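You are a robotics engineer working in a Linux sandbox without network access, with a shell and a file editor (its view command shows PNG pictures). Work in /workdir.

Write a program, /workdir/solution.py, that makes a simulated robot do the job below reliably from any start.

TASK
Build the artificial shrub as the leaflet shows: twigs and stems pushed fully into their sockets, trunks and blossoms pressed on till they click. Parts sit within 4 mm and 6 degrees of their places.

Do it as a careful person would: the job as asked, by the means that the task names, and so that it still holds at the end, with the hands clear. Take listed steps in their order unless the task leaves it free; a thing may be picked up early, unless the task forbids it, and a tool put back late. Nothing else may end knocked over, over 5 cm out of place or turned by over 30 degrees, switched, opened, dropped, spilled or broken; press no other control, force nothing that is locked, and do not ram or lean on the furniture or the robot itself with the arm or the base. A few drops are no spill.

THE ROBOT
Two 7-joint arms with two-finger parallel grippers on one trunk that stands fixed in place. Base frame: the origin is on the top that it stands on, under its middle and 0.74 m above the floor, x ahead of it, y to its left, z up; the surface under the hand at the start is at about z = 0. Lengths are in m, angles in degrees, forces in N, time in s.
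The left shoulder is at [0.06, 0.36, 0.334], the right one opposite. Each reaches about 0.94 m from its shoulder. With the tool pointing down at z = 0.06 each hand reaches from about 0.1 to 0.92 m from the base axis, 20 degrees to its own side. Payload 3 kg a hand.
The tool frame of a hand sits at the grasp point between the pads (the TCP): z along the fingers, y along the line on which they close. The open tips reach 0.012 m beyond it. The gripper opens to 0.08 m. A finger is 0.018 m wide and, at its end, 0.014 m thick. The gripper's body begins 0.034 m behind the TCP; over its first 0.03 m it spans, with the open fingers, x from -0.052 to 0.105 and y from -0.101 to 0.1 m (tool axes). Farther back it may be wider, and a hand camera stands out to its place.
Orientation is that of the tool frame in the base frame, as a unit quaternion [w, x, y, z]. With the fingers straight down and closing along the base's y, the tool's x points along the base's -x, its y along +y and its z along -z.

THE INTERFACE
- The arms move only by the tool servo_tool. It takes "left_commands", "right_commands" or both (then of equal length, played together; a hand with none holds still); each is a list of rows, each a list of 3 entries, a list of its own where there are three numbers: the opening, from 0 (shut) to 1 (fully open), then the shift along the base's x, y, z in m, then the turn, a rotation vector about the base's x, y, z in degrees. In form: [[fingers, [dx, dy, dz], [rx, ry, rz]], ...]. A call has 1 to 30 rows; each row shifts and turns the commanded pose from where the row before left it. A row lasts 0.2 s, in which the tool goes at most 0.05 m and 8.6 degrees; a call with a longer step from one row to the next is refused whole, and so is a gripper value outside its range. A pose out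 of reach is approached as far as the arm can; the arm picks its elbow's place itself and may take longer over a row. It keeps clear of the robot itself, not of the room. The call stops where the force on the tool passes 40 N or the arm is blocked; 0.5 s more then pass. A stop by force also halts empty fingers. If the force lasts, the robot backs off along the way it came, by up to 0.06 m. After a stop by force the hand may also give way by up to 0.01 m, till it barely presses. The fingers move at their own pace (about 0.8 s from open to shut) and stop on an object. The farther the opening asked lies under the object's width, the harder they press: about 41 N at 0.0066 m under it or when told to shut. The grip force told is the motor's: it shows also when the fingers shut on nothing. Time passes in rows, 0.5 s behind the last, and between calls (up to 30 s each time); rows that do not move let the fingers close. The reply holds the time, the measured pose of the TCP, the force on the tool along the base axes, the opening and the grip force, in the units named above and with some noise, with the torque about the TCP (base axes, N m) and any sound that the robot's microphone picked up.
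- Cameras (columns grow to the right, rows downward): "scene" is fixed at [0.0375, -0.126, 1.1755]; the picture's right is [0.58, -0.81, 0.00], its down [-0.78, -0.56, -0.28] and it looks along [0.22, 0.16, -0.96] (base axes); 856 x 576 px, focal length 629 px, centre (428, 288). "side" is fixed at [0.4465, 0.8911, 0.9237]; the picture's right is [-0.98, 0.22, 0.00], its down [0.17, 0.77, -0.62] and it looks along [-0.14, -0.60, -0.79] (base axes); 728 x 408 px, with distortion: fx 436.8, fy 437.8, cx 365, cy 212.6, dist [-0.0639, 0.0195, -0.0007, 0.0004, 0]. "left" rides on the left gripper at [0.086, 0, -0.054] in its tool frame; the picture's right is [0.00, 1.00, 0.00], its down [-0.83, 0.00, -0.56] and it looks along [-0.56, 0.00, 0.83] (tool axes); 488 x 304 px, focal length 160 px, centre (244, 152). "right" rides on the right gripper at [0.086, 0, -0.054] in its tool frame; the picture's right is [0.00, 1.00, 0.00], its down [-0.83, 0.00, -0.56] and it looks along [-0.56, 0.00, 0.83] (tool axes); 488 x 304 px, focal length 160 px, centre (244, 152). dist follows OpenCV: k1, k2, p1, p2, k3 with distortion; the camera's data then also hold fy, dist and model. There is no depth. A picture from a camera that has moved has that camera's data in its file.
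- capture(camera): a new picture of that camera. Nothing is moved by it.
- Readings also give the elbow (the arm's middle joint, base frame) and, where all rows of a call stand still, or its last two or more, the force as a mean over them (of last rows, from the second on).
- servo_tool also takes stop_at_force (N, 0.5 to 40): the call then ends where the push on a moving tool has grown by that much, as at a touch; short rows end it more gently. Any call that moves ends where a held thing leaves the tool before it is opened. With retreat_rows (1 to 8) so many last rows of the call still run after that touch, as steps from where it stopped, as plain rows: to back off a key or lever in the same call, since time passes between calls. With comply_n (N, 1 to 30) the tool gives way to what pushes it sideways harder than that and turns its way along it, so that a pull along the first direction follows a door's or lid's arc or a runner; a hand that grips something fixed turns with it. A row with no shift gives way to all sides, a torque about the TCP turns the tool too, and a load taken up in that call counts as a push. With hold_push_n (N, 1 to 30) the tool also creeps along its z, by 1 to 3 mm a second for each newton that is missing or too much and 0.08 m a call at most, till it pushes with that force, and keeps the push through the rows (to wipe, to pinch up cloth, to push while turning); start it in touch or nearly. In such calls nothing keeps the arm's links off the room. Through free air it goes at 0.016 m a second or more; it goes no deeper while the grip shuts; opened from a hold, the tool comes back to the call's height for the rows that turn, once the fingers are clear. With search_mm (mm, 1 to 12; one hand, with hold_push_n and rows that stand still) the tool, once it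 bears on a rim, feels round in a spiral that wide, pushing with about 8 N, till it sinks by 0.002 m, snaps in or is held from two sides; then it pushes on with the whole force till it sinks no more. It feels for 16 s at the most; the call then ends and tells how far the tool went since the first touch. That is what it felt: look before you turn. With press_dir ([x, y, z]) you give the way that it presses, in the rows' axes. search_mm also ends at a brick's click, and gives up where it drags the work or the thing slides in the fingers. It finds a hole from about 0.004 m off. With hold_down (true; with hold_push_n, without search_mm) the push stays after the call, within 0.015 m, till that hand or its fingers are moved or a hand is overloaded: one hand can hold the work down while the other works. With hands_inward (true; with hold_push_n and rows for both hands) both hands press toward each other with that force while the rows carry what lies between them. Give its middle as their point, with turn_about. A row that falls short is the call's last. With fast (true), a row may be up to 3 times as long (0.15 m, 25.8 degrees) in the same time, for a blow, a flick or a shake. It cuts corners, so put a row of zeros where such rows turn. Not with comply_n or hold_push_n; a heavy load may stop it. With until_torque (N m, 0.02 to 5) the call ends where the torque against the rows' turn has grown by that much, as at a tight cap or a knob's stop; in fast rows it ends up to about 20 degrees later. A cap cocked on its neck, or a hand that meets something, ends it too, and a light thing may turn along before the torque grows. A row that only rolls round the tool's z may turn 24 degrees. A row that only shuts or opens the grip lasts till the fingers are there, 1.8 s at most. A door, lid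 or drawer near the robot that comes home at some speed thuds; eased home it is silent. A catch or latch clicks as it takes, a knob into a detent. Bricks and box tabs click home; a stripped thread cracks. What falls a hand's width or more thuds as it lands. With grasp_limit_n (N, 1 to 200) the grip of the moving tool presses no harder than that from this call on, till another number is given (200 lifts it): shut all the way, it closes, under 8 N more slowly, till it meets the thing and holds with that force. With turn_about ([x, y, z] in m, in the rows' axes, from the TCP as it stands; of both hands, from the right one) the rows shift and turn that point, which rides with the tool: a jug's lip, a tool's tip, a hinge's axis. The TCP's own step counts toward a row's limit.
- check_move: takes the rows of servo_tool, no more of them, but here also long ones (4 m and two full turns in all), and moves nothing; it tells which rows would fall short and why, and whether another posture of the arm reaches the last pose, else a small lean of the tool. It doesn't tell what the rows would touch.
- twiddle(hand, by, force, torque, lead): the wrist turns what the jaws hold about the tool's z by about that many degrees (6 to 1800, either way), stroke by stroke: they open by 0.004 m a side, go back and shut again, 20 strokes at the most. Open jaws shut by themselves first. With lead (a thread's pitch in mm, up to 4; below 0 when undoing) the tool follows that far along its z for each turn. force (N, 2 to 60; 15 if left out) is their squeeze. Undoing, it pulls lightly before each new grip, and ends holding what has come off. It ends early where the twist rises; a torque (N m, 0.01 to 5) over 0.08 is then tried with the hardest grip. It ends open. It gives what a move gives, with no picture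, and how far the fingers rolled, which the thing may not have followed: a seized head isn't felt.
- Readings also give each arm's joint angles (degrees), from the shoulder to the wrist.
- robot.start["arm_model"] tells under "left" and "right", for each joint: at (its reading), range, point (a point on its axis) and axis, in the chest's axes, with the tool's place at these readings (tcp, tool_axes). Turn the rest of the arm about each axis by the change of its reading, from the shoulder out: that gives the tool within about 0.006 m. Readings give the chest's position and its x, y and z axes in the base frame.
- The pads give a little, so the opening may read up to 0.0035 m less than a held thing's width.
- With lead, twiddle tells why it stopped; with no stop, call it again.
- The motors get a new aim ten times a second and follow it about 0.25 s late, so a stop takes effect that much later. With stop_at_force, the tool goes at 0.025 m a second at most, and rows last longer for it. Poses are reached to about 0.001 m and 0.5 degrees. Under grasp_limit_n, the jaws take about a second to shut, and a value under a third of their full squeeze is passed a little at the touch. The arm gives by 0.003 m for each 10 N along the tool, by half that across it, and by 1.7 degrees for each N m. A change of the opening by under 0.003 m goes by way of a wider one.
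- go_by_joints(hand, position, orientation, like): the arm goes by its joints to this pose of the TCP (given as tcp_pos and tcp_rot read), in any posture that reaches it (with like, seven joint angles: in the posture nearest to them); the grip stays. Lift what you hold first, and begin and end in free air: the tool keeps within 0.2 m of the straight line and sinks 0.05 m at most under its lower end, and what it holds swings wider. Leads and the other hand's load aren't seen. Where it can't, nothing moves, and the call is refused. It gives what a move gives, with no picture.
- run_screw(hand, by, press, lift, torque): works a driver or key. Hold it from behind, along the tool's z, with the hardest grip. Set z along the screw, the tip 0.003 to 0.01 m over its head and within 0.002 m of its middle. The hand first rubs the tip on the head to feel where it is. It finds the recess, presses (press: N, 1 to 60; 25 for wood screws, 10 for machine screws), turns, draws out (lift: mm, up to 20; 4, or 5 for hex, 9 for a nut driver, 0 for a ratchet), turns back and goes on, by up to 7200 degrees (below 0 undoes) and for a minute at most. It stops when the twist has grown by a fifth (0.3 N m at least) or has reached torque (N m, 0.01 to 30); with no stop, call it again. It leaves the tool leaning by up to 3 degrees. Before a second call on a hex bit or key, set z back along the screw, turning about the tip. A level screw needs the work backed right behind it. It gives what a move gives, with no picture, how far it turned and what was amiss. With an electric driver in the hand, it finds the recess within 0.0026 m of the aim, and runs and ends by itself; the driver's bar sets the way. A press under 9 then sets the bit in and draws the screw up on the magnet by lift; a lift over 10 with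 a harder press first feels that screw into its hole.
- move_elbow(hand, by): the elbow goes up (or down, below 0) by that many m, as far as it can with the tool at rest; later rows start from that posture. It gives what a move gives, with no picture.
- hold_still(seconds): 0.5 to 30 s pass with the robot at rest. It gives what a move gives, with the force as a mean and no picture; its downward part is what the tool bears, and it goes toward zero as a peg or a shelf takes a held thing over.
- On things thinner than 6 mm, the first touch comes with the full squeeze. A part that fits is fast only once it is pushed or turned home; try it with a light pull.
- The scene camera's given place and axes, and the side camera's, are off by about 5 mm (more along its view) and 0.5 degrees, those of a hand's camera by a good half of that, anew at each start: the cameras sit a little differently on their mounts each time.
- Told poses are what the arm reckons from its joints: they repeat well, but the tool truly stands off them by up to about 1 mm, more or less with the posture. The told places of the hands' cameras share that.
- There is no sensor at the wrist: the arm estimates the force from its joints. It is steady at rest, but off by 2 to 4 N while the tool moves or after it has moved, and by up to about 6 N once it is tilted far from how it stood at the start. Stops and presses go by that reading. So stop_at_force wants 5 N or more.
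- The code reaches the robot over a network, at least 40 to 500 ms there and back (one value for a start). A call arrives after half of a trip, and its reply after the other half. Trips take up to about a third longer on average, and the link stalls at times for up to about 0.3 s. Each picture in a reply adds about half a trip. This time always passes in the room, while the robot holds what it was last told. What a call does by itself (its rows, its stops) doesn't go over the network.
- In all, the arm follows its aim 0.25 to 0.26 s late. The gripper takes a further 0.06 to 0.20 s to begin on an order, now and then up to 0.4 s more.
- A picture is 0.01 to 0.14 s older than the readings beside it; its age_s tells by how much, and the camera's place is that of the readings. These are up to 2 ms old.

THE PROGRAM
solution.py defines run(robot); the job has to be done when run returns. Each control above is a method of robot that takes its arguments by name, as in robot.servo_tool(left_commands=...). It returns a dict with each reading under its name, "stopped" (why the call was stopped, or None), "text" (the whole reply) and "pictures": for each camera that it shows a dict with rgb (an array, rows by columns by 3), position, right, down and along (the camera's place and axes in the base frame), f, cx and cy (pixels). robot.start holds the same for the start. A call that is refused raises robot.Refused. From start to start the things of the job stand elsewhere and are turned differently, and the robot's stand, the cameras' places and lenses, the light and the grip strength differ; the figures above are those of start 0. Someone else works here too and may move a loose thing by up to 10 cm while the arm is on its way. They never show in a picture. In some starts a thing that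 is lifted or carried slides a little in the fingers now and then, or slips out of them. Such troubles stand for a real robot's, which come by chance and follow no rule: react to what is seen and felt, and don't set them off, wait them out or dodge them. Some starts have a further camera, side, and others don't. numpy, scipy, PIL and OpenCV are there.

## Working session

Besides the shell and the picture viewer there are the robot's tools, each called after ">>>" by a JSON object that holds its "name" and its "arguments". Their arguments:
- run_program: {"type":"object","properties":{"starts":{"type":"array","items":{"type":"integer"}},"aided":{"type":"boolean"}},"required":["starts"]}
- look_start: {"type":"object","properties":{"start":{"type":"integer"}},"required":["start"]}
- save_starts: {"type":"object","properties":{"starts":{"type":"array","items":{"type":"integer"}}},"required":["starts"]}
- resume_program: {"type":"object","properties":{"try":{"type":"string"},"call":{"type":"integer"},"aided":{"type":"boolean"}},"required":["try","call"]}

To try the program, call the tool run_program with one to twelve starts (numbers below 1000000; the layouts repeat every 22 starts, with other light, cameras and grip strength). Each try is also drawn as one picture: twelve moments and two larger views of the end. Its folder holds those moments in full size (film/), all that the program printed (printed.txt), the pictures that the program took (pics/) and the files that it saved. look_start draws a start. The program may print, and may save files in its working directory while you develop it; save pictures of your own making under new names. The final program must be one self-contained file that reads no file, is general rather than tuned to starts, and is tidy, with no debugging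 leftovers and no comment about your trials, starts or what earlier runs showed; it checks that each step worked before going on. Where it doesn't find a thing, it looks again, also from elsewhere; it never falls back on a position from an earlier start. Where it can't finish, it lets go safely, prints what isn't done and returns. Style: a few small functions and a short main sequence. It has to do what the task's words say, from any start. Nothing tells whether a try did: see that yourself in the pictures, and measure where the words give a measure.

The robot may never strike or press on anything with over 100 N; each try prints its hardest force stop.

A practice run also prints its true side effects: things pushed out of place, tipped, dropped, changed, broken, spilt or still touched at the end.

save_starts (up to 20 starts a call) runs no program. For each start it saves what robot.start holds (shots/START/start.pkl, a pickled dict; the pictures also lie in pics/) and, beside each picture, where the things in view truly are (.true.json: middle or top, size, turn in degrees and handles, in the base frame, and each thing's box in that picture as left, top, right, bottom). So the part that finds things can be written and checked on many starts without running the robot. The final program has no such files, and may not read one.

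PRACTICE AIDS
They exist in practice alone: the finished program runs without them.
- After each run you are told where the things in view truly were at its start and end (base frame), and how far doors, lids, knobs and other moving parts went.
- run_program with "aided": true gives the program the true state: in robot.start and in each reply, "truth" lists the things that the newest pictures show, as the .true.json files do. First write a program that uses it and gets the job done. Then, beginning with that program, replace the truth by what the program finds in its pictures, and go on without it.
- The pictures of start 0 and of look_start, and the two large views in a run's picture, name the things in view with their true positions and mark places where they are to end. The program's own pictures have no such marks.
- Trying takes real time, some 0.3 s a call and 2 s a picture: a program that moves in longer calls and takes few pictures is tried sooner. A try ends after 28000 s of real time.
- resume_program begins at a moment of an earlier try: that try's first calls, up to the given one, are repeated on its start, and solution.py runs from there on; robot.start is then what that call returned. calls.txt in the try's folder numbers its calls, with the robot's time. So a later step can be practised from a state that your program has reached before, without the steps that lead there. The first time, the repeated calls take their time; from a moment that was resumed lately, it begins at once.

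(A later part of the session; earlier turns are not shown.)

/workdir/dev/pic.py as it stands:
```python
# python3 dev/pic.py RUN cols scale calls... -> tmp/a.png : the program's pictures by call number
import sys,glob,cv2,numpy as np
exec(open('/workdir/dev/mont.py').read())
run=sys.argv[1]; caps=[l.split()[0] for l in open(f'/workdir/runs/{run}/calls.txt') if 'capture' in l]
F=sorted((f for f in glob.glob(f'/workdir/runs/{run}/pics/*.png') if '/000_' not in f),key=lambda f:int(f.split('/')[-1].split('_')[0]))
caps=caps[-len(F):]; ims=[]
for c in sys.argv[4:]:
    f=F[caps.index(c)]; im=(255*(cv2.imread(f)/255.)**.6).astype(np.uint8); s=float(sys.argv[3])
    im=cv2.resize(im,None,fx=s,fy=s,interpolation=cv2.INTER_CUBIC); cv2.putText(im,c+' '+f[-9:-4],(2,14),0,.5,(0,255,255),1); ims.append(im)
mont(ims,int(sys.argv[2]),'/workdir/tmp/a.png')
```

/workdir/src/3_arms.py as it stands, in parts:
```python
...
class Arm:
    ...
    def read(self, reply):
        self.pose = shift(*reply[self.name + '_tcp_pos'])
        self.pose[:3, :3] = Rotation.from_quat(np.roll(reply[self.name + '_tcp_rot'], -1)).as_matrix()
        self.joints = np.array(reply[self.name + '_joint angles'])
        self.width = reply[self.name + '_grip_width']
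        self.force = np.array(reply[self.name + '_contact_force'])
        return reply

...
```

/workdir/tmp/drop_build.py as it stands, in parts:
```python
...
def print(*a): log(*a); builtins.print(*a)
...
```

>>> {"name": "run_program", "arguments": {"starts": [143,144,145,146,147,148,149,150,151,152,153,154]}}

```text
start 143: the program ran to its end; ended at 742 s after 597 calls; force stops 0; side effects: none; picture: runs/086_start143/film.png
truly, at the start (base frame, m): green moss ring middle [0.164, -0.252, 0.008], turned -154.0 degrees; leafy twig middle [0.573, 0.459, 0.076], turned -165.0 degrees; leafy twig middle [0.14, 0.154, 0.076], turned -55.0 degrees; leafy twig middle [0.509, 0.275, 0.076], turned 2.0 degrees; leafy twig middle [0.33, 0.58, 0.076], turned -12.0 degrees; flower stem middle [0.296, 0.005, 0.045], turned -163.0 degrees; flower stem middle [0.346, -0.305, 0.045], turned -31.0 degrees; flower stem middle [0.421, -0.161, 0.055], turned -51.0 degrees; long lower trunk middle [0.177, 0.526, 0.053], turned -33.0 degrees; short upper trunk middle [0.317, 0.423, 0.04], turned 95.0 degrees; pink camellia blossom middle [0.037, -0.091, 0.015], turned -14.0 degrees; pink camellia blossom middle [0.209, -0.09, 0.015], turned -130.0 degrees; pink camellia blossom middle [0.179, 0.001, 0.015], turned -24.0 degrees; leaflet middle [0.583, -0.253, 0.133], turned -90.0 degrees; stem block middle [0.431, -0.074, 0.013], turned -96.0 degrees; twig block middle [0.37, 0.42, 0.013], turned -90.0 degrees
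truly, at the end (base frame, m): green moss ring middle [0.321, 0.15, 0.074], turned 142.0 degrees; leafy twig middle [0.32, 0.236, 0.136], turned -65.0 degrees; leafy twig middle [0.32, 0.064, 0.136], turned -148.0 degrees; leafy twig middle [0.243, 0.15, 0.179], turned 97.0 degrees; leafy twig middle [0.397, 0.15, 0.179], turned -88.0 degrees; flower stem middle [0.32, 0.199, 0.214], turned -84.0 degrees; flower stem middle [0.321, 0.101, 0.214], turned -22.0 degrees; flower stem middle [0.32, 0.15, 0.253], turned -29.0 degrees; long lower trunk middle [0.32, 0.15, 0.111], turned -90.0 degrees; short upper trunk middle [0.32, 0.15, 0.188], turned 91.0 degrees; pink camellia blossom middle [0.32, 0.15, 0.303], turned 74.0 degrees; pink camellia blossom middle [0.319, 0.238, 0.246], turned -5.0 degrees; pink camellia blossom middle [0.321, 0.062, 0.246], turned 39.0 degrees
The shrub is built.

start 144: the program ran to its end; ended at 835 s after 661 calls; force stops 0; side effects: none; picture: runs/086_start144/film.png
truly, at the start (base frame, m): green moss ring middle [0.325, -0.46, 0.008], turned 90.0 degrees; leafy twig middle [0.221, 0.408, 0.076], turned -25.0 degrees; leafy twig middle [0.435, 0.28, 0.076], turned 47.0 degrees; leafy twig middle [0.407, 0.113, 0.076], turned 97.0 degrees; leafy twig middle [0.49, -0.005, 0.076], turned -162.0 degrees; flower stem middle [0.123, -0.093, 0.045], turned -99.0 degrees; flower stem middle [0.227, -0.364, 0.045], turned -179.0 degrees; flower stem middle [0.398, -0.282, 0.045], turned 153.0 degrees; long lower trunk middle [0.094, 0.212, 0.053], turned -60.0 degrees; short upper trunk middle [0.186, 0.149, 0.04], turned 89.0 degrees; pink camellia blossom middle [0.249, -0.199, 0.015], turned 132.0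 degrees; pink camellia blossom middle [0.068, -0.174, 0.015], turned 8.0 degrees; pink camellia blossom middle [0.167, -0.18, 0.015], turned 83.0 degrees; leaflet middle [0.592, -0.379, 0.133], turned -93.0 degrees; stem block middle [0.353, -0.279, 0.013], turned -85.0 degrees; weighted white planter middle [0.32, -0.05, 0.04], turned -90.0 degrees
truly, at the end (base frame, m): green moss ring middle [0.32, -0.051, 0.074], turned 164.0 degrees; leafy twig middle [0.397, -0.051, 0.179], turned 36.0 degrees; leafy twig middle [0.242, -0.049, 0.179], turned 49.0 degrees; leafy twig middle [0.32, 0.036, 0.137], turned -179.0 degrees; leafy twig middle [0.32, -0.136, 0.136], turned 65.0 degrees; flower stem middle [0.321, -0.001, 0.214], turned 27.0 degrees; flower stem middle [0.32, -0.05, 0.253], turned -120.0 degrees; flower stem middle [0.319, -0.099, 0.214], turned 156.0 degrees; long lower trunk middle [0.32, -0.05, 0.111], turned -90.0 degrees; short upper trunk middle [0.32, -0.05, 0.188], turned 89.0 degrees; pink camellia blossom middle [0.321, 0.038, 0.246], turned -94.0 degrees; pink camellia blossom middle [0.318, -0.138, 0.246], turned 28.0 degrees; pink camellia blossom middle [0.32, -0.05, 0.303], turned 87.0 degrees
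The shrub is built.

start 145: the program ran to its end; ended at 1041 s after 769 calls; force stops 0; side effects: none; picture: runs/086_start145/film.png
truly, at the start (base frame, m): green moss ring middle [0.229, -0.369, 0.008], turned -117.0 degrees; leafy twig middle [0.536, 0.481, 0.076], turned -144.0 degrees; leafy twig middle [0.508, 0.361, 0.086], turned -47.0 degrees; leafy twig middle [0.335, 0.199, 0.076], turned 170.0 degrees; leafy twig middle [0.46, 0.071, 0.076], turned 68.0 degrees; flower stem middle [0.305, -0.108, 0.045], turned 95.0 degrees; flower stem middle [0.286, -0.249, 0.045], turned -76.0 degrees; flower stem middle [0.409, -0.361, 0.045], turned 159.0 degrees; long lower trunk middle [0.23, 0.442, 0.053], turned -45.0 degrees; short upper trunk middle [0.214, 0.081, 0.04], turned 74.0 degrees; pink camellia blossom middle [0.438, -0.241, 0.015], turned -85.0 degrees; pink camellia blossom middle [0.159, -0.055, 0.015], turned -30.0 degrees; pink camellia blossom middle [0.047, -0.207, 0.015], turned -161.0 degrees; leaflet middle [0.612, -0.303, 0.133], turned -90.0 degrees; stem block middle [0.36, -0.19, 0.013], turned -90.0 degrees; weighted white planter middle [0.32, 0.05, 0.04], turned -90.0 degrees
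truly, at the end (base frame, m): green moss ring middle [0.32, 0.05, 0.074], turned 175.0 degrees; leafy twig middle [0.397, 0.049, 0.179], turned -111.0 degrees; leafy twig middle [0.243, 0.05, 0.179], turned -111.0 degrees; leafy twig middle [0.32, -0.036, 0.136], turned 175.0 degrees; leafy twig middle [0.32, 0.136, 0.136], turned 115.0 degrees; flower stem middle [0.32, 0.05, 0.253], turned 120.0 degrees; flower stem middle [0.321, 0.001, 0.214], turned -72.0 degrees; flower stem middle [0.32, 0.099, 0.214], turned -7.0 degrees; long lower trunk middle [0.32, 0.05, 0.111], turned -90.0 degrees; short upper trunk middle [0.32, 0.05, 0.188], turned 91.0 degrees; pink camellia blossom middle [0.32, 0.138, 0.246], turned 167.0 degrees; pink camellia blossom middle [0.321, -0.038, 0.246], turned -47.0 degrees; pink camellia blossom middle [0.32, 0.05, 0.303], turned -47.0 degrees
Setback: the blossom has slid in the fingers.
The shrub is built.

start 146: the program ran to its end; ended at 839 s after 648 calls; force stops 0; side effects: none; picture: runs/086_start146/film.png
truly, at the start (base frame, m): green moss ring middle [0.54, -0.059, 0.008], turned -152.0 degrees; leafy twig middle [0.533, 0.356, 0.076], turned 71.0 degrees; leafy twig middle [0.168, 0.474, 0.076], turned -64.0 degrees; leafy twig middle [0.388, 0.273, 0.076], turned -16.0 degrees; leafy twig middle [0.497, 0.073, 0.076], turned 35.0 degrees; flower stem middle [0.431, -0.069, 0.045], turned -89.0 degrees; flower stem middle [0.201, -0.286, 0.045], turned -170.0 degrees; flower stem middle [0.362, -0.278, 0.045], turned 119.0 degrees; long lower trunk middle [0.2, 0.308, 0.053], turned 94.0 degrees; short upper trunk middle [0.147, 0.201, 0.04], turned 110.0 degrees; pink camellia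 blossom middle [0.3, -0.437, 0.015], turned 51.0 degrees; pink camellia blossom middle [0.181, 0.098, 0.015], turned 9.0 degrees; pink camellia blossom middle [0.151, -0.065, 0.015], turned -105.0 degrees; leaflet middle [0.6, -0.329, 0.133], turned -90.0 degrees; stem block middle [0.344, -0.151, 0.013], turned -86.0 degrees; leaflet middle [0.896, 0.4, 0.133], turned 90.0 degrees
truly, at the end (base frame, m): green moss ring middle [0.319, 0.05, 0.074], turned -134.0 degrees; leafy twig middle [0.32, 0.136, 0.136], turned 115.0 degrees; leafy twig middle [0.397, 0.051, 0.179], turned -49.0 degrees; leafy twig middle [0.243, 0.05, 0.179], turned 131.0 degrees; leafy twig middle [0.319, -0.036, 0.136], turned -33.0 degrees; flower stem middle [0.319, 0.099, 0.214], turned -42.0 degrees; flower stem middle [0.32, 0.05, 0.253], turned -150.0 degrees; flower stem middle [0.321, 0.001, 0.214], turned 138.0 degrees; long lower trunk middle [0.32, 0.05, 0.111], turned 90.0 degrees; short upper trunk middle [0.32, 0.05, 0.188], turned 91.0 degrees; pink camellia blossom middle [0.322, -0.038, 0.246], turned 128.0 degrees; pink camellia blossom middle [0.32, 0.05, 0.303], turned -52.0 degrees; pink camellia blossom middle [0.318, 0.138, 0.246], turned -18.0 degrees
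The shrub is built.

start 147: the program ran to its end; ended at 1036 s after 713 calls; force stops 0; side effects: none; picture: runs/086_start147/film.png
truly, at the start (base frame, m): green moss ring middle [0.276, -0.51, 0.008], turned -68.0 degrees; leafy twig middle [0.385, 0.253, 0.086], turned -45.0 degrees; leafy twig middle [0.385, 0.161, 0.086], turned -45.0 degrees; leafy twig middle [0.385, 0.069, 0.086], turned -45.0 degrees; leafy twig middle [0.447, -0.186, 0.076], turned -1.0 degrees; flower stem middle [0.36, -0.302, 0.055], turned -45.0 degrees; flower stem middle [0.444, -0.426, 0.045], turned 58.0 degrees; flower stem middle [0.251, -0.376, 0.045], turned 107.0 degrees; long lower trunk middle [0.164, -0.044, 0.053], turned 98.0 degrees; short upper trunk middle [0.273, 0.275, 0.04], turned -113.0 degrees; pink camellia blossom middle [0.18, -0.476, 0.015], turned 128.0 degrees; pink camellia blossom middle [0.206, -0.162, 0.015], turned -154.0 degrees; pink camellia blossom middle [0.184, -0.271, 0.015], turned -16.0 degrees; leaflet middle [0.61, -0.504, 0.133], turned -89.0 degrees; stem block middle [0.36, -0.39, 0.013], turned -90.0 degrees; twig block middle [0.385, 0.115, 0.013], turned -90.0 degrees
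truly, at the end (base frame, m): green moss ring middle [0.32, -0.15, 0.074], turned -17.0 degrees; leafy twig middle [0.397, -0.151, 0.179], turned -94.0 degrees; leafy twig middle [0.321, -0.064, 0.136], turned -17.0 degrees; leafy twig middle [0.319, -0.236, 0.136], turned -148.0 degrees; leafy twig middle [0.243, -0.149, 0.179], turned -37.0 degrees; flower stem middle [0.321, -0.101, 0.214], turned 22.0 degrees; flower stem middle [0.319, -0.199, 0.214], turned 71.0 degrees; flower stem middle [0.32, -0.15, 0.253], turned 165.0 degrees; long lower trunk middle [0.32, -0.15, 0.111], turned 89.0 degrees; short upper trunk middle [0.32, -0.15, 0.188], turned -91.0 degrees; pink camellia blossom middle [0.32, -0.15, 0.303], turned -137.0 degrees; pink camellia blossom middle [0.318, -0.238, 0.246], turned 114.0 degrees; pink camellia blossom middle [0.322, -0.062, 0.246], turned 43.0 degrees
The shrub is built.

start 148: the program ran to its end; ended at 982 s after 641 calls; force stops 0; side effects: none; picture: runs/086_start148/film.png
truly, at the start (base frame, m): green moss ring middle [0.198, -0.107, 0.008], turned 94.0 degrees; leafy twig middle [0.421, 0.425, 0.076], turned -49.0 degrees; leafy twig middle [0.367, 0.294, 0.086], turned -47.0 degrees; leafy twig middle [0.363, 0.202, 0.086], turned -47.0 degrees; leafy twig middle [0.36, 0.11, 0.086], turned -47.0 degrees; flower stem middle [0.197, -0.505, 0.045], turned -4.0 degrees; flower stem middle [0.367, -0.272, 0.055], turned -40.0 degrees; flower stem middle [0.304, -0.518, 0.045], turned -135.0 degrees; long lower trunk middle [0.152, 0.117, 0.053], turned 114.0 degrees; short upper trunk middle [0.463, 0.178, 0.04], turned -78.0 degrees; pink camellia blossom middle [0.27, -0.195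, 0.015], turned -82.0 degrees; pink camellia blossom middle [0.177, -0.42, 0.015], turned -49.0 degrees; pink camellia blossom middle [0.076, -0.214, 0.015], turned -110.0 degrees; leaflet middle [0.563, -0.433, 0.133], turned -95.0 degrees; twig block middle [0.365, 0.248, 0.013], turned -92.0 degrees; stem block middle [0.367, -0.272, 0.013], turned -85.0 degrees
truly, at the end (base frame, m): green moss ring middle [0.319, -0.05, 0.074], turned 99.0 degrees; leafy twig middle [0.243, -0.05, 0.179], turned -111.0 degrees; leafy twig middle [0.397, -0.05, 0.179], turned -91.0 degrees; leafy twig middle [0.319, 0.036, 0.136], turned -4.0 degrees; leafy twig middle [0.321, -0.136, 0.136], turned -115.0 degrees; flower stem middle [0.32, -0.05, 0.253], turned 105.0 degrees; flower stem middle [0.32, -0.001, 0.214], turned 7.0 degrees; flower stem middle [0.32, -0.099, 0.214], turned -71.0 degrees; long lower trunk middle [0.32, -0.05, 0.111], turned 90.0 degrees; short upper trunk middle [0.32, -0.05, 0.188], turned -89.0 degrees; pink camellia blossom middle [0.319, 0.038, 0.246], turned 134.0 degrees; pink camellia blossom middle [0.32, -0.05, 0.303], turned 167.0 degrees; pink camellia blossom middle [0.321, -0.138, 0.246], turned -52.0 degrees
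The shrub is built.

start 149: the program ran to its end; ended at 1127 s after 662 calls; force stops 0; side effects: none; picture: runs/086_start149/film.png
truly, at the start (base frame, m): green moss ring middle [0.139, -0.087, 0.008], turned 62.0 degrees; leafy twig middle [0.376, 0.613, 0.076], turned 3.0 degrees; leafy twig middle [0.584, 0.461, 0.076], turned -141.0 degrees; leafy twig middle [0.486, 0.339, 0.086], turned -64.0 degrees; leafy twig middle [0.457, 0.251, 0.086], turned -64.0 degrees; flower stem middle [0.178, 0.039, 0.045], turned 178.0 degrees; flower stem middle [0.412, -0.095, 0.045], turned -111.0 degrees; flower stem middle [0.411, -0.267, 0.045], turned 113.0 degrees; long lower trunk middle [0.14, 0.144, 0.053], turned 146.0 degrees; short upper trunk middle [0.21, 0.538, 0.04], turned -139.0 degrees; pink camellia blossom middle [0.275, -0.013, 0.015], turned -107.0 degrees; pink camellia blossom middle [0.287, -0.359, 0.015], turned 117.0 degrees; pink camellia blossom middle [0.066, -0.226, 0.015], turned 46.0 degrees; leaflet middle [0.585, -0.192, 0.133], turned -88.0 degrees; twig block middle [0.501, 0.382, 0.013], turned -109.0 degrees; trunk block middle [0.24, 0.38, 0.015], turned -90.0 degrees
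truly, at the end (base frame, m): green moss ring middle [0.32, 0.15, 0.074], turned 102.0 degrees; leafy twig middle [0.397, 0.15, 0.179], turned -69.0 degrees; leafy twig middle [0.321, 0.236, 0.136], turned -66.0 degrees; leafy twig middle [0.32, 0.064, 0.136], turned -147.0 degrees; leafy twig middle [0.243, 0.151, 0.179], turned 19.0 degrees; flower stem middle [0.319, 0.101, 0.214], turned -159.0 degrees; flower stem middle [0.32, 0.199, 0.214], turned -87.0 degrees; flower stem middle [0.32, 0.15, 0.253], turned 150.0 degrees; long lower trunk middle [0.32, 0.15, 0.111], turned 90.0 degrees; short upper trunk middle [0.32, 0.15, 0.188], turned 90.0 degrees; pink camellia blossom middle [0.319, 0.062, 0.246], turned 129.0 degrees; pink camellia blossom middle [0.321, 0.238, 0.246], turned -1.0 degrees; pink camellia blossom middle [0.32, 0.15, 0.303], turned -164.0 degrees
Setback: the left arm was stopped.
The shrub is built.

start 150: the program ran to its end; ended at 1884 s after 1221 calls; force stops 0; side effects: none; picture: runs/086_start150/film.png
truly, at the start (base frame, m): green moss ring middle [0.213, -0.274, 0.008], turned 94.0 degrees; leafy twig middle [0.258, 0.522, 0.076], turned 138.0 degrees; leafy twig middle [0.43, 0.38, 0.086], turned -47.0 degrees; leafy twig middle [0.428, 0.288, 0.086], turned -47.0 degrees; leafy twig middle [0.457, 0.052, 0.076], turned 94.0 degrees; flower stem middle [0.156, 0.039, 0.045], turned -37.0 degrees; flower stem middle [0.237, -0.12, 0.045], turned 44.0 degrees; flower stem middle [0.378, -0.374, 0.045], turned -59.0 degrees; long lower trunk middle [0.115, 0.2, 0.053], turned 46.0 degrees; short upper trunk middle [0.258, 0.223, 0.04], turned 56.0 degrees; pink camellia blossom middle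 [0.439, -0.125, 0.015], turned 108.0 degrees; pink camellia blossom middle [0.088, -0.222, 0.015], turned -83.0 degrees; pink camellia blossom middle [0.241, -0.36, 0.015], turned 162.0 degrees; leaflet middle [0.62, -0.262, 0.133], turned -92.0 degrees; stem block middle [0.36, -0.19, 0.013], turned -90.0 degrees; leaflet middle [0.896, 0.4, 0.133], turned 90.0 degrees
truly, at the end (base frame, m): green moss ring middle [0.32, 0.049, 0.074], turned 51.0 degrees; leafy twig middle [0.397, 0.05, 0.179], turned -96.0 degrees; leafy twig middle [0.32, -0.036, 0.136], turned -5.0 degrees; leafy twig middle [0.243, 0.049, 0.179], turned 131.0 degrees; leafy twig middle [0.32, 0.136, 0.136], turned 115.0 degrees; flower stem middle [0.32, 0.05, 0.253], turned 45.0 degrees; flower stem middle [0.32, 0.001, 0.214], turned 22.0 degrees; flower stem middle [0.32, 0.099, 0.214], turned 157.0 degrees; long lower trunk middle [0.32, 0.05, 0.111], turned 90.0 degrees; short upper trunk middle [0.32, 0.05, 0.188], turned -91.0 degrees; pink camellia blossom middle [0.32, 0.138, 0.246], turned 106.0 degrees; pink camellia blossom middle [0.32, 0.05, 0.303], turned -72.0 degrees; pink camellia blossom middle [0.319, -0.038, 0.246], turned 127.0 degrees
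Setback: the ring is not seen in its seat.
Setback: the stem does not go home.
Setback: the stem is not where it was.
Setback: no loose stem is to be seen.
Setback: no loose stem is to be seen.
Setback: no loose stem is to be seen.
Setback: no loose stem is to be seen.
Setback: the blossom is not where it was.
Setback: the blossom has slid in the fingers.
Setback: the blossom has slid in the fingers.
The shrub is built.

start 151: the program ran to its end; ended at 915 s after 616 calls; force stops 0; side effects: none; picture: runs/086_start151/film.png
truly, at the start (base frame, m): green moss ring middle [0.275, -0.394, 0.008], turned 121.0 degrees; leafy twig middle [0.46, 0.505, 0.076], turned -95.0 degrees; leafy twig middle [0.203, 0.46, 0.076], turned 62.0 degrees; leafy twig middle [0.152, 0.139, 0.076], turned -171.0 degrees; leafy twig middle [0.499, 0.101, 0.076], turned -144.0 degrees; flower stem middle [0.45, -0.065, 0.045], turned 83.0 degrees; flower stem middle [0.094, -0.149, 0.045], turned -148.0 degrees; flower stem middle [0.362, -0.246, 0.055], turned -37.0 degrees; long lower trunk middle [0.279, 0.33, 0.061], turned -91.0 degrees; short upper trunk middle [0.461, 0.291, 0.04], turned 75.0 degrees; pink camellia blossom middle [0.12, 0.046, 0.015], turned 160.0 degrees; pink camellia blossom middle [0.228, -0.197, 0.015], turned 99.0 degrees; pink camellia blossom middle [0.443, -0.343, 0.015], turned -81.0 degrees; leaflet middle [0.609, -0.334, 0.133], turned -93.0 degrees; stem block middle [0.35, -0.159, 0.013], turned -82.0 degrees; weighted white planter middle [0.32, 0.05, 0.04], turned -90.0 degrees
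truly, at the end (base frame, m): green moss ring middle [0.322, 0.049, 0.074], turned 59.0 degrees; leafy twig middle [0.32, -0.036, 0.136], turned 175.0 degrees; leafy twig middle [0.397, 0.05, 0.179], turned -117.0 degrees; leafy twig middle [0.243, 0.049, 0.179], turned -71.0 degrees; leafy twig middle [0.32, 0.136, 0.136], turned -65.0 degrees; flower stem middle [0.319, 0.099, 0.214], turned 108.0 degrees; flower stem middle [0.321, 0.001, 0.214], turned -152.0 degrees; flower stem middle [0.32, 0.05, 0.253], turned -30.0 degrees; long lower trunk middle [0.32, 0.05, 0.111], turned -90.0 degrees; short upper trunk middle [0.32, 0.05, 0.188], turned 91.0 degrees; pink camellia blossom middle [0.321, -0.038, 0.246], turned -178.0 degrees; pink camellia blossom middle [0.32, 0.05, 0.303], turned 135.0 degrees; pink camellia blossom middle [0.318, 0.138, 0.246], turned 166.0 degrees
The shrub is built.

start 152: the program ran to its end; ended at 1419 s after 893 calls; force stops 2, the hardest at 56 N; side effects: none; picture: runs/086_start152/film.png
truly, at the start (base frame, m): green moss ring middle [0.142, -0.578, 0.008], turned -39.0 degrees; leafy twig middle [0.345, 0.287, 0.076], turned 62.0 degrees; leafy twig middle [0.597, 0.161, 0.076], turned -141.0 degrees; leafy twig middle [0.407, 0.034, 0.076], turned -9.0 degrees; leafy twig middle [0.14, -0.094, 0.076], turned -100.0 degrees; flower stem middle [0.336, -0.367, 0.045], turned -175.0 degrees; flower stem middle [0.108, -0.215, 0.045], turned 164.0 degrees; flower stem middle [0.392, -0.458, 0.032], turned 149.0 degrees; long lower trunk middle [0.111, 0.187, 0.022], turned -112.0 degrees; short upper trunk middle [0.308, 0.11, 0.04], turned 66.0 degrees; pink camellia blossom middle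 [0.206, -0.253, 0.015], turned -11.0 degrees; pink camellia blossom middle [0.281, -0.453, 0.015], turned -123.0 degrees; pink camellia blossom middle [0.356, -0.602, 0.015], turned 5.0 degrees; leaflet middle [0.578, -0.363, 0.133], turned -90.0 degrees; weighted white planter middle [0.32, -0.15, 0.04], turned -90.0 degrees; stem block middle [0.4, -0.385, 0.013], turned -73.0 degrees
truly, at the end (base frame, m): green moss ring middle [0.32, -0.149, 0.074], turned 89.0 degrees; leafy twig middle [0.32, -0.064, 0.136], turned 33.0 degrees; leafy twig middle [0.243, -0.149, 0.179], turned 11.0 degrees; leafy twig middle [0.32, -0.236, 0.136], turned -147.0 degrees; leafy twig middle [0.397, -0.151, 0.179], turned -112.0 degrees; flower stem middle [0.32, -0.15, 0.253], turned -105.0 degrees; flower stem middle [0.32, -0.101, 0.214], turned -173.0 degrees; flower stem middle [0.32, -0.199, 0.214], turned -8.0 degrees; long lower trunk middle [0.32, -0.15, 0.111], turned 90.0 degrees; short upper trunk middle [0.32, -0.15, 0.188], turned 90.0 degrees; pink camellia blossom middle [0.319, -0.238, 0.246], turned -33.0 degrees; pink camellia blossom middle [0.32, -0.15, 0.303], turned 0.0 degrees; pink camellia blossom middle [0.32, -0.062, 0.246], turned 90.0 degrees
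Setback: the left arm was stopped.
Setback: the right arm was stopped.
Setback: the left arm fell short.
Setback: the left arm fell short.
The shrub is built.

start 153: the program ran to its end; ended at 853 s after 628 calls; force stops 0; side effects: none; picture: runs/086_start153/film.png
truly, at the start (base frame, m): green moss ring middle [0.341, -0.351, 0.008], turned -89.0 degrees; leafy twig middle [0.536, 0.495, 0.076], turned -38.0 degrees; leafy twig middle [0.279, 0.441, 0.076], turned 42.0 degrees; leafy twig middle [0.482, 0.275, 0.086], turned -27.0 degrees; leafy twig middle [0.511, 0.188, 0.086], turned -27.0 degrees; flower stem middle [0.5, 0.036, 0.045], turned 145.0 degrees; flower stem middle [0.298, -0.167, 0.045], turned 69.0 degrees; flower stem middle [0.331, -0.45, 0.045], turned -73.0 degrees; long lower trunk middle [0.216, 0.243, 0.053], turned -96.0 degrees; short upper trunk middle [0.141, 0.097, 0.04], turned -150.0 degrees; pink camellia blossom middle [0.188, 0.0, 0.015], turned 154.0 degrees; pink camellia blossom middle [0.278, -0.068, 0.015], turned -43.0 degrees; pink camellia blossom middle [0.057, -0.206, 0.015], turned 143.0 degrees; leaflet middle [0.553, -0.306, 0.133], turned -91.0 degrees; stem block middle [0.36, -0.19, 0.013], turned -90.0 degrees; twig block middle [0.468, 0.319, 0.013], turned -72.0 degrees
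truly, at the end (base frame, m): green moss ring middle [0.32, 0.049, 0.074], turned -110.0 degrees; leafy twig middle [0.321, 0.136, 0.136], turned -66.0 degrees; leafy twig middle [0.397, 0.049, 0.179], turned -132.0 degrees; leafy twig middle [0.243, 0.051, 0.179], turned 92.0 degrees; leafy twig middle [0.319, -0.036, 0.136], turned -148.0 degrees; flower stem middle [0.32, 0.099, 0.214], turned 43.0 degrees; flower stem middle [0.319, 0.001, 0.214], turned 62.0 degrees; flower stem middle [0.32, 0.05, 0.253], turned 29.0 degrees; long lower trunk middle [0.32, 0.05, 0.111], turned -91.0 degrees; short upper trunk middle [0.32, 0.05, 0.188], turned -91.0 degrees; pink camellia blossom middle [0.32, 0.05, 0.303], turned 111.0 degrees; pink camellia blossom middle [0.321, 0.138, 0.246], turned -6.0 degrees; pink camellia blossom middle [0.319, -0.038, 0.246], turned -155.0 degrees
The shrub is built.

start 154: the program ran to its end; ended at 980 s after 681 calls; force stops 0; side effects: none; picture: runs/086_start154/film.png
truly, at the start (base frame, m): green moss ring middle [0.166, -0.014, 0.008], turned -78.0 degrees; leafy twig middle [0.276, 0.627, 0.076], turned 117.0 degrees; leafy twig middle [0.508, 0.479, 0.076], turned -49.0 degrees; leafy twig middle [0.174, 0.223, 0.076], turned -148.0 degrees; leafy twig middle [0.522, 0.302, 0.076], turned -122.0 degrees; flower stem middle [0.459, 0.13, 0.045], turned -5.0 degrees; flower stem middle [0.43, -0.064, 0.045], turned -137.0 degrees; flower stem middle [0.182, -0.15, 0.045], turned -169.0 degrees; long lower trunk middle [0.18, 0.461, 0.053], turned -130.0 degrees; short upper trunk middle [0.155, 0.08, 0.04], turned 21.0 degrees; pink camellia blossom middle [0.275, -0.002, 0.015],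 turned -133.0 degrees; pink camellia blossom middle [0.299, -0.199, 0.015], turned 135.0 degrees; pink camellia blossom middle [0.046, -0.23, 0.015], turned 132.0 degrees; leaflet middle [0.615, -0.193, 0.133], turned -88.0 degrees; stem block middle [0.382, -0.095, 0.013], turned -93.0 degrees; twig block middle [0.37, 0.42, 0.013], turned -90.0 degrees
truly, at the end (base frame, m): green moss ring middle [0.32, 0.15, 0.074], turned -80.0 degrees; leafy twig middle [0.397, 0.149, 0.179], turned 35.0 degrees; leafy twig middle [0.321, 0.236, 0.136], turned -66.0 degrees; leafy twig middle [0.243, 0.15, 0.179], turned -75.0 degrees; leafy twig middle [0.32, 0.064, 0.136], turned -164.0 degrees; flower stem middle [0.319, 0.101, 0.214], turned -89.0 degrees; flower stem middle [0.32, 0.199, 0.214], turned -139.0 degrees; flower stem middle [0.32, 0.15, 0.253], turned -135.0 degrees; long lower trunk middle [0.32, 0.15, 0.111], turned 90.0 degrees; short upper trunk middle [0.32, 0.15, 0.188], turned 90.0 degrees; pink camellia blossom middle [0.32, 0.15, 0.303], turned -103.0 degrees; pink camellia blossom middle [0.321, 0.238, 0.246], turned -69.0 degrees; pink camellia blossom middle [0.319, 0.062, 0.246], turned -172.0 degrees
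The shrub is built.
```

View /workdir/runs/086_start150/film.png

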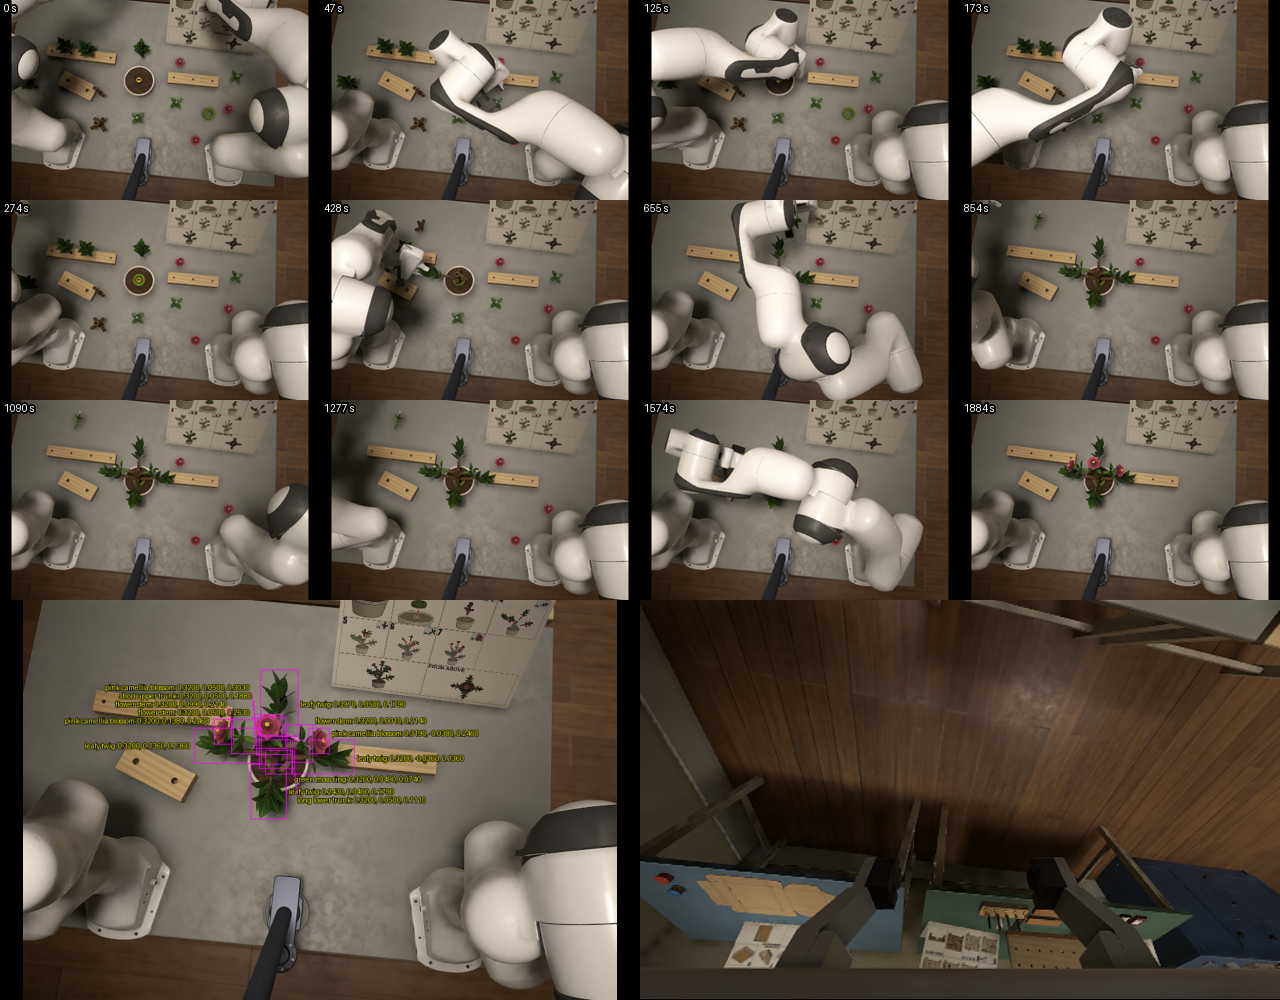

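```bash
cd /workdir; python3 - <<'P'
for r in ('086_start150','086_start152'):
    L=[l.split() for l in open(f'/workdir/runs/{r}/calls.txt')]
    s=''
    for l in L:
        k={'capture':'C','go_by_joints':'j','servo_tool':'s'}.get(l[3],'?')
        if k=='C': s+='C%s@%d '%(l[0],float(l[1]))
        else: s+=k
    import re
    s=re.sub(r'(j{3,})',lambda m:'j%d.'%len(m[1]),s); s=re.sub(r'(s{3,})',lambda m:'s%d.'%len(m[1]),s)
    open(f'/workdir/tmp/{r}.txt','w').write(s)
    print(r,len(s)); 
print(open('/workdir/tmp/086_start150.txt').read()[:4200])
P
```

```text
086_start150 3731
086_start152 2481
ssj3.C6@9 jC8@11 jC10@13 jC12@15 jC14@18 jjC17@20 jjC20@24 jjC23@27 j3.C27@32 jjC30@35 jjC33@38 jjC36@41 jC38@43 jC40@46 jC42@49 j3.C46@54 jC48@86 jC50@89 jC52@92 j5.C58@103 jjC61@108 j4.C66@116 sjC69@127 ssC72@130 s3.C76@135 jjC79@140 sC81@141 sC83@143 s13.C97@155 j6.C104@168 jC106@171 jjC109@174 jjC112@178 jjC115@181 jjC118@185 jjC121@189 jjC124@193 jjC127@198 jjC130@201 jjC133@205 jjC136@208 jC138@210 jC140@213 jC142@214 jC144@217 j3.C148@234 jC150@236 jC152@239 j5.C158@251 jjC161@256 j4.C166@264 jjsj3.C173@286 ssC176@288 s3.C180@293 jjC183@296 sC185@298 sC187@300 s16.C204@315 sjjC208@320 ssC211@323 s3.C215@326 js5.C222@336 sjjC226@346 ssC229@348 s3.C233@352 j3.s5.C242@366 j3.sjjC249@390 ssC252@394 s3.C256@398 j6.C263@414 sC265@416 sC267@417 s16.C284@432 sj4.C290@447 ssC293@450 s3.C297@455 j4.C302@466 sC304@467 sC306@469 s16.C323@484 j4.sj4.C333@508 ssC336@510 s3.C340@515 j5.C346@526 sC348@528 sC350@529 s16.C367@545 j4.sjjC375@559 ssC378@561 s3.C382@565 j5.C388@574 sC390@576 sC392@578 s15.C408@592 sjjC412@601 ssC415@604 s3.C419@607 jjC422@611 sC424@613 sC426@615 s12.C439@626 j3.sjjC446@645 ssC449@648 s3.C453@652 j3.C457@658 sC459@660 sC461@661 s15.C477@676 jjsj4.C485@695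 ssC488@697 s3.C492@701 jjC495@706 sC497@708 sC499@709 s15.C515@725 sj5.C522@737 ssC525@740 s3.C529@743 j3.C533@749 sC535@752 sC537@753 s4.C542@757 s4.C547@762 s4.C552@766 s4.C557@771 s4.C562@776 s4.C567@781 s4.C572@786 s7.C580@794 s4.C585@798 s4.C590@802 s3.C594@806 s3.C598@809 s3.C602@813 ssjjs5.C612@828 j6.C619@840 jjC622@843 jjC625@847 jjC628@850 jjC631@854 jjC634@856 jjC637@860 jjC640@863 jjC643@868 jC645@870 jC647@873 jjC650@876 jC652@879 jC654@881 jC656@883 jjC659@888 j4.C664@927 jC666@929 jC668@931 jC670@933 jjC673@937 j3.C677@943 jjC680@946 jjC683@948 jjC686@953 jC688@955 jjC691@959 jC693@961 jC695@964 jC697@966 jC699@968 jC701@970 j4.C706@1009 jjC709@1012 jjC712@1016 jjC715@1021 jjC718@1024 jjC721@1028 jjC724@1032 jjC727@1035 jjC730@1039 jC732@1041 jjC735@1045 jC737@1047 jC739@1049 jC741@1052 jC743@1055 jC745@1057 j4.C750@1097 jC752@1099 jjC755@1103 jjC758@1107 jjC761@1112 j3.C765@1117 jjC768@1120 jjC771@1123 jjC774@1127 jjC777@1131 jC779@1134 jC781@1136 jC783@1139 jjC786@1143 jjC789@1146 jC791@1149 j4.C796@1188 jjC799@1194 jjC802@1198 jC804@1200 jjC807@1205 jC809@1207 jC811@1209 jjC814@1213 jjC817@1217 jC819@1219 jjC822@1222 jjC825@1225 jC827@1228 jjC830@1232 jC832@1234 jC834@1237 jjsj3.C841@1279 ssC844@1282 s3.C848@1286 j4.C853@1292 sC855@1294 sC857@1295 s15.C873@1310 jjsj4.C881@1334 j5.C887@1348 jC889@1350 jjC892@1353 jC894@1356 jC896@1358 jC898@1360 jjC901@1363 jjC904@1365 jjC907@1370 jjC910@1373 jjC913@1376 jC915@1379 jC917@1381 jC919@1384 jC921@1386 jC923@1387 sj3.C928@1423 ssC931@1426 s3.C935@1430 j4.C940@1440 sjjs5.C949@1455 j5.C955@1466 jC957@1469 jjC960@1471 jC962@1474 jC964@1476 jC966@1479 jC968@1480 jjC971@1484 jjC974@1487 jjC977@1491 jjC980@1494 jjC983@1497 jC985@1500 jjC988@1504 jC990@1506 jC992@1508 sjjC996@1545 ssC999@1548 s3.C1003@1553 jjsC1007@1559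 sC1009@1561 sC1011@1563 s15.C1027@1578 j3.sj4.C1036@1599 ssC1039@1602 s3.C1043@1607 sj3.s5.C1053@1622 j4.C1058@1631 jjC1061@1635 j3.C1065@1640 jC1067@1643 jjC1070@1646 jjC1073@1650 jjC1076@1653 jjC1079@1657 jjC1082@1661 jjC1085@1664 jC1087@1666 jC1089@1668 jjC1092@1671 jjC1095@1675 jC1097@1677 jC1099@1678 jjsjjC1105@1718 ssC1108@1721 s3.C1112@1725 jjC1115@1731 sC1117@1733 sC1119@1735 s8.C1128@1743 sj4.C1134@1755 ssC1137@1757 s3.C1141@1762 jjC1144@1767 sC1146@1769 sC1148@1771 s4.C1153@1775 s4.C1158@1780 s9.C1168@1789 j4.C1173@1799 jjC1176@1803 jjC1179@1806 jjC1182@1810 jjC1185@1813 jjC1188@1816 jjC1191@1819 jjC1194@1823 jjC1197@1827 jjC1200@1831 jjC1203@1834 jjC1206@1837 jjC1209@1841 j3.C1213@1846 jC1215@1848 jC1217@1850 jj
```

```bash
cd /workdir && export OMP_NUM_THREADS=1 && python3 dev/pic.py 086_start150 3 1.0 522 525 529 533 535 537 542 602 612; ls runs/086_start150/pics | wc -l; grep -c capture runs/086_start150/calls.txt
```

```text
646
319
```

View /workdir/tmp/a.png

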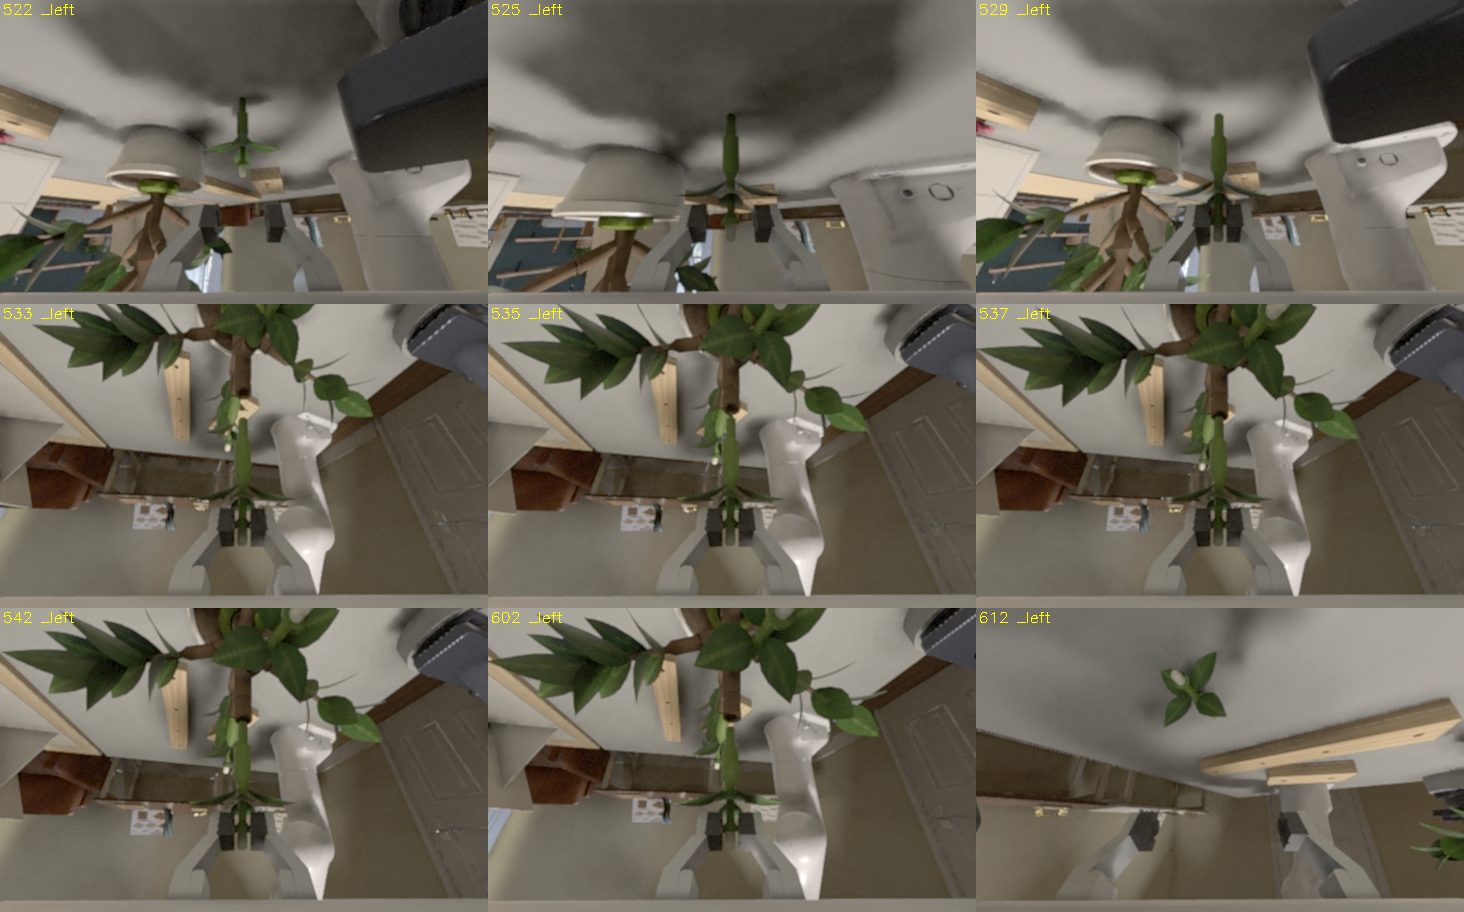

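```bash
cd /workdir && export OMP_NUM_THREADS=1 && python3 dev/pic.py 086_start150 3 1.0 628 631 634 674 677 680 841 844 848 2>&1 | tail -1;  python3 dev/pic.py 086_start150 3 1.0 622 625 628 631 634 637 841 844 848
```

```text
ValueError: '674' is not in list
```

View /workdir/tmp/a.png

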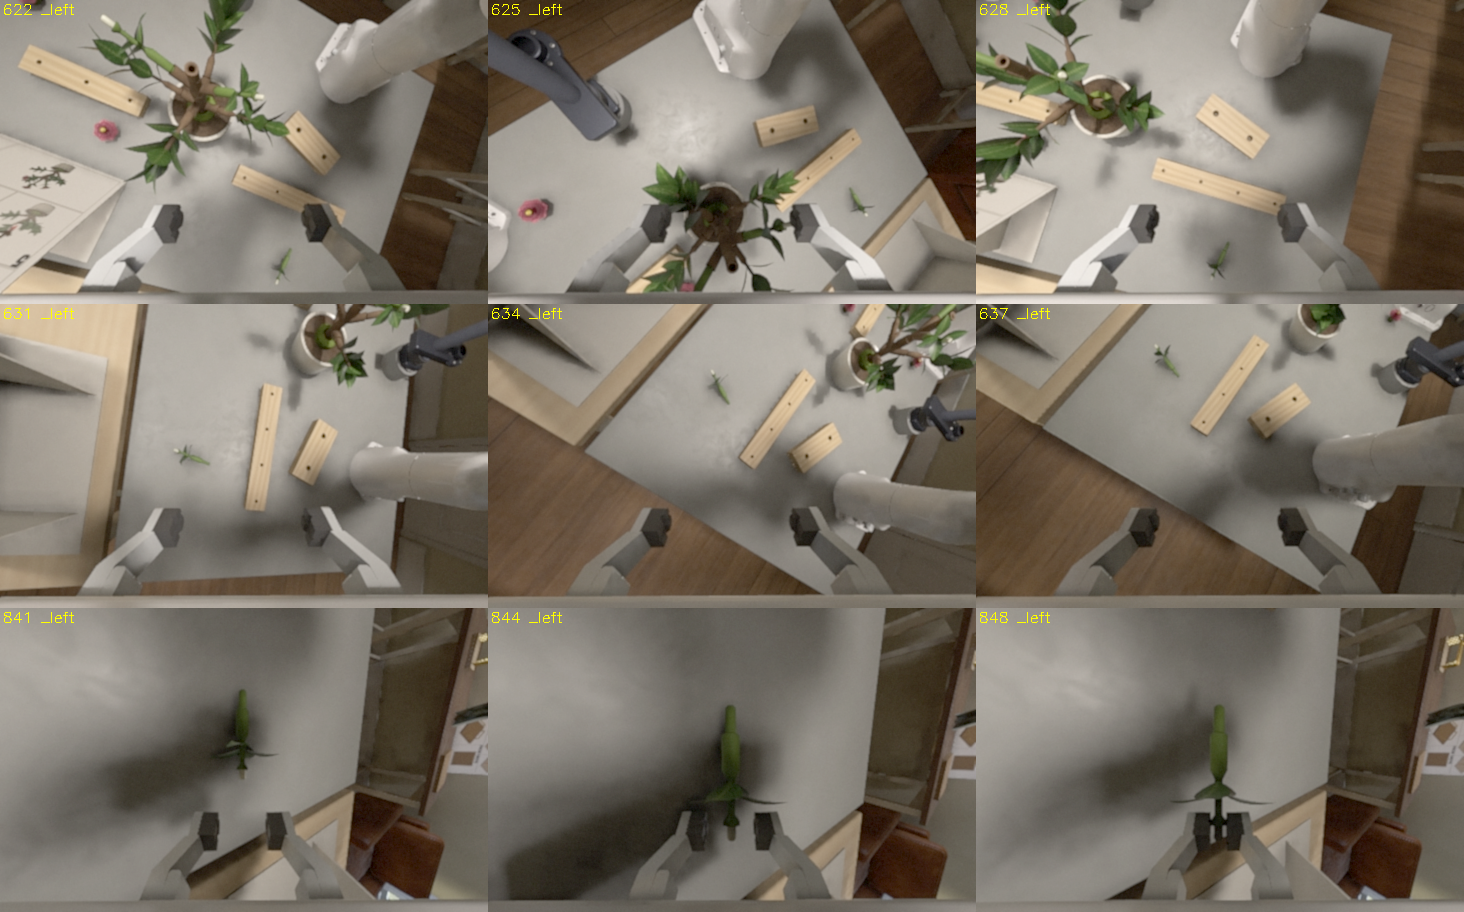

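```bash
cd /workdir && cat dev/off.py dev/sv.py | cut -c1-260; ls runs/086_start150/pics | head -12; cat runs/086_start150/pics/$(ls runs/086_start150/pics | grep -v '^000' | grep json | head -1) | tr -d ' \n' | head -c 900
```

```text
import glob,json,pickle,time
for f in sorted(glob.glob('/workdir/src/*.py')): exec(compile(open(f).read(),f,'exec'))
exec(open('/workdir/dev/aid.py').read())
exec(open('/workdir/dev/mont.py').read())
class Fake:
    def __init__(s,n): s.start=pickle.load(open(f'/workdir/shots/{n}/start.pkl','rb'))
def all_truth(n):
    seen={}
    for f in glob.glob(f'/workdir/shots/{n}/pics/*.true.json'):
        for x in json.load(open(f))['things']: seen[(x['name'],tuple(x['centre']))]=x
    return list(seen.values())
# load a survey dump: cell, views
exec(open('/workdir/dev/off.py').read())
exec(open('/workdir/dev/hooks.py').read())
def log(*a): builtins.print(*a) if VERB else 0
VERB=False
def load_sv(path,keep_things=True):
    S,V=pickle.load(open(path,'rb')); r=Fake(0); cell=rebuild(r,S); del cell.survey; arms={a.name:a for a in cell.arms}; cell.views=[]
    for d in V:
        v=View(dict(f=d['f'],cx=d['c'][0],cy=d['c'][1],rgb=cv2.imdecode(d['png'],1)),arms[d['arm']],cell.arms)
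        v.balls,v.truth,v.tools=d['balls'],d['truth'],{arms[n]:(p,play()) for n,p in d['tools'].items()}; cell.views.append(v)
    for a,q in zip(cell.arms,S['joints']): a.joints=q
    if not keep_things: cell.things=[]
    return cell
def truths(cell):
    seen=[]
    for v in cell.views[::-1]:
        for t in v.truth:
            if t['name'] in KIND2 and not any(s['name']==t['name'] and np.linalg.norm(np.subtract(s['centre'],t['centre']))<.01 for s in seen) and t['centre'][0]<.8: seen.append(t)
    return seen
000_left.json
000_left.png
000_right.json
000_right.png
000_scene.json
000_scene.png
000_side.json
000_side.png
007_left.json
007_left.png
010_left.json
010_left.png
{"position":[0.5561,0.116,0.4102],"right":[-0.7869,0.5568,0.2662],"down":[0.5774,0.8165,-0.0011],"along":[-0.218,0.1528,-0.9639],"f":160.5,"cx":244.0,"cy":152.0,"age_s":0.101}
```

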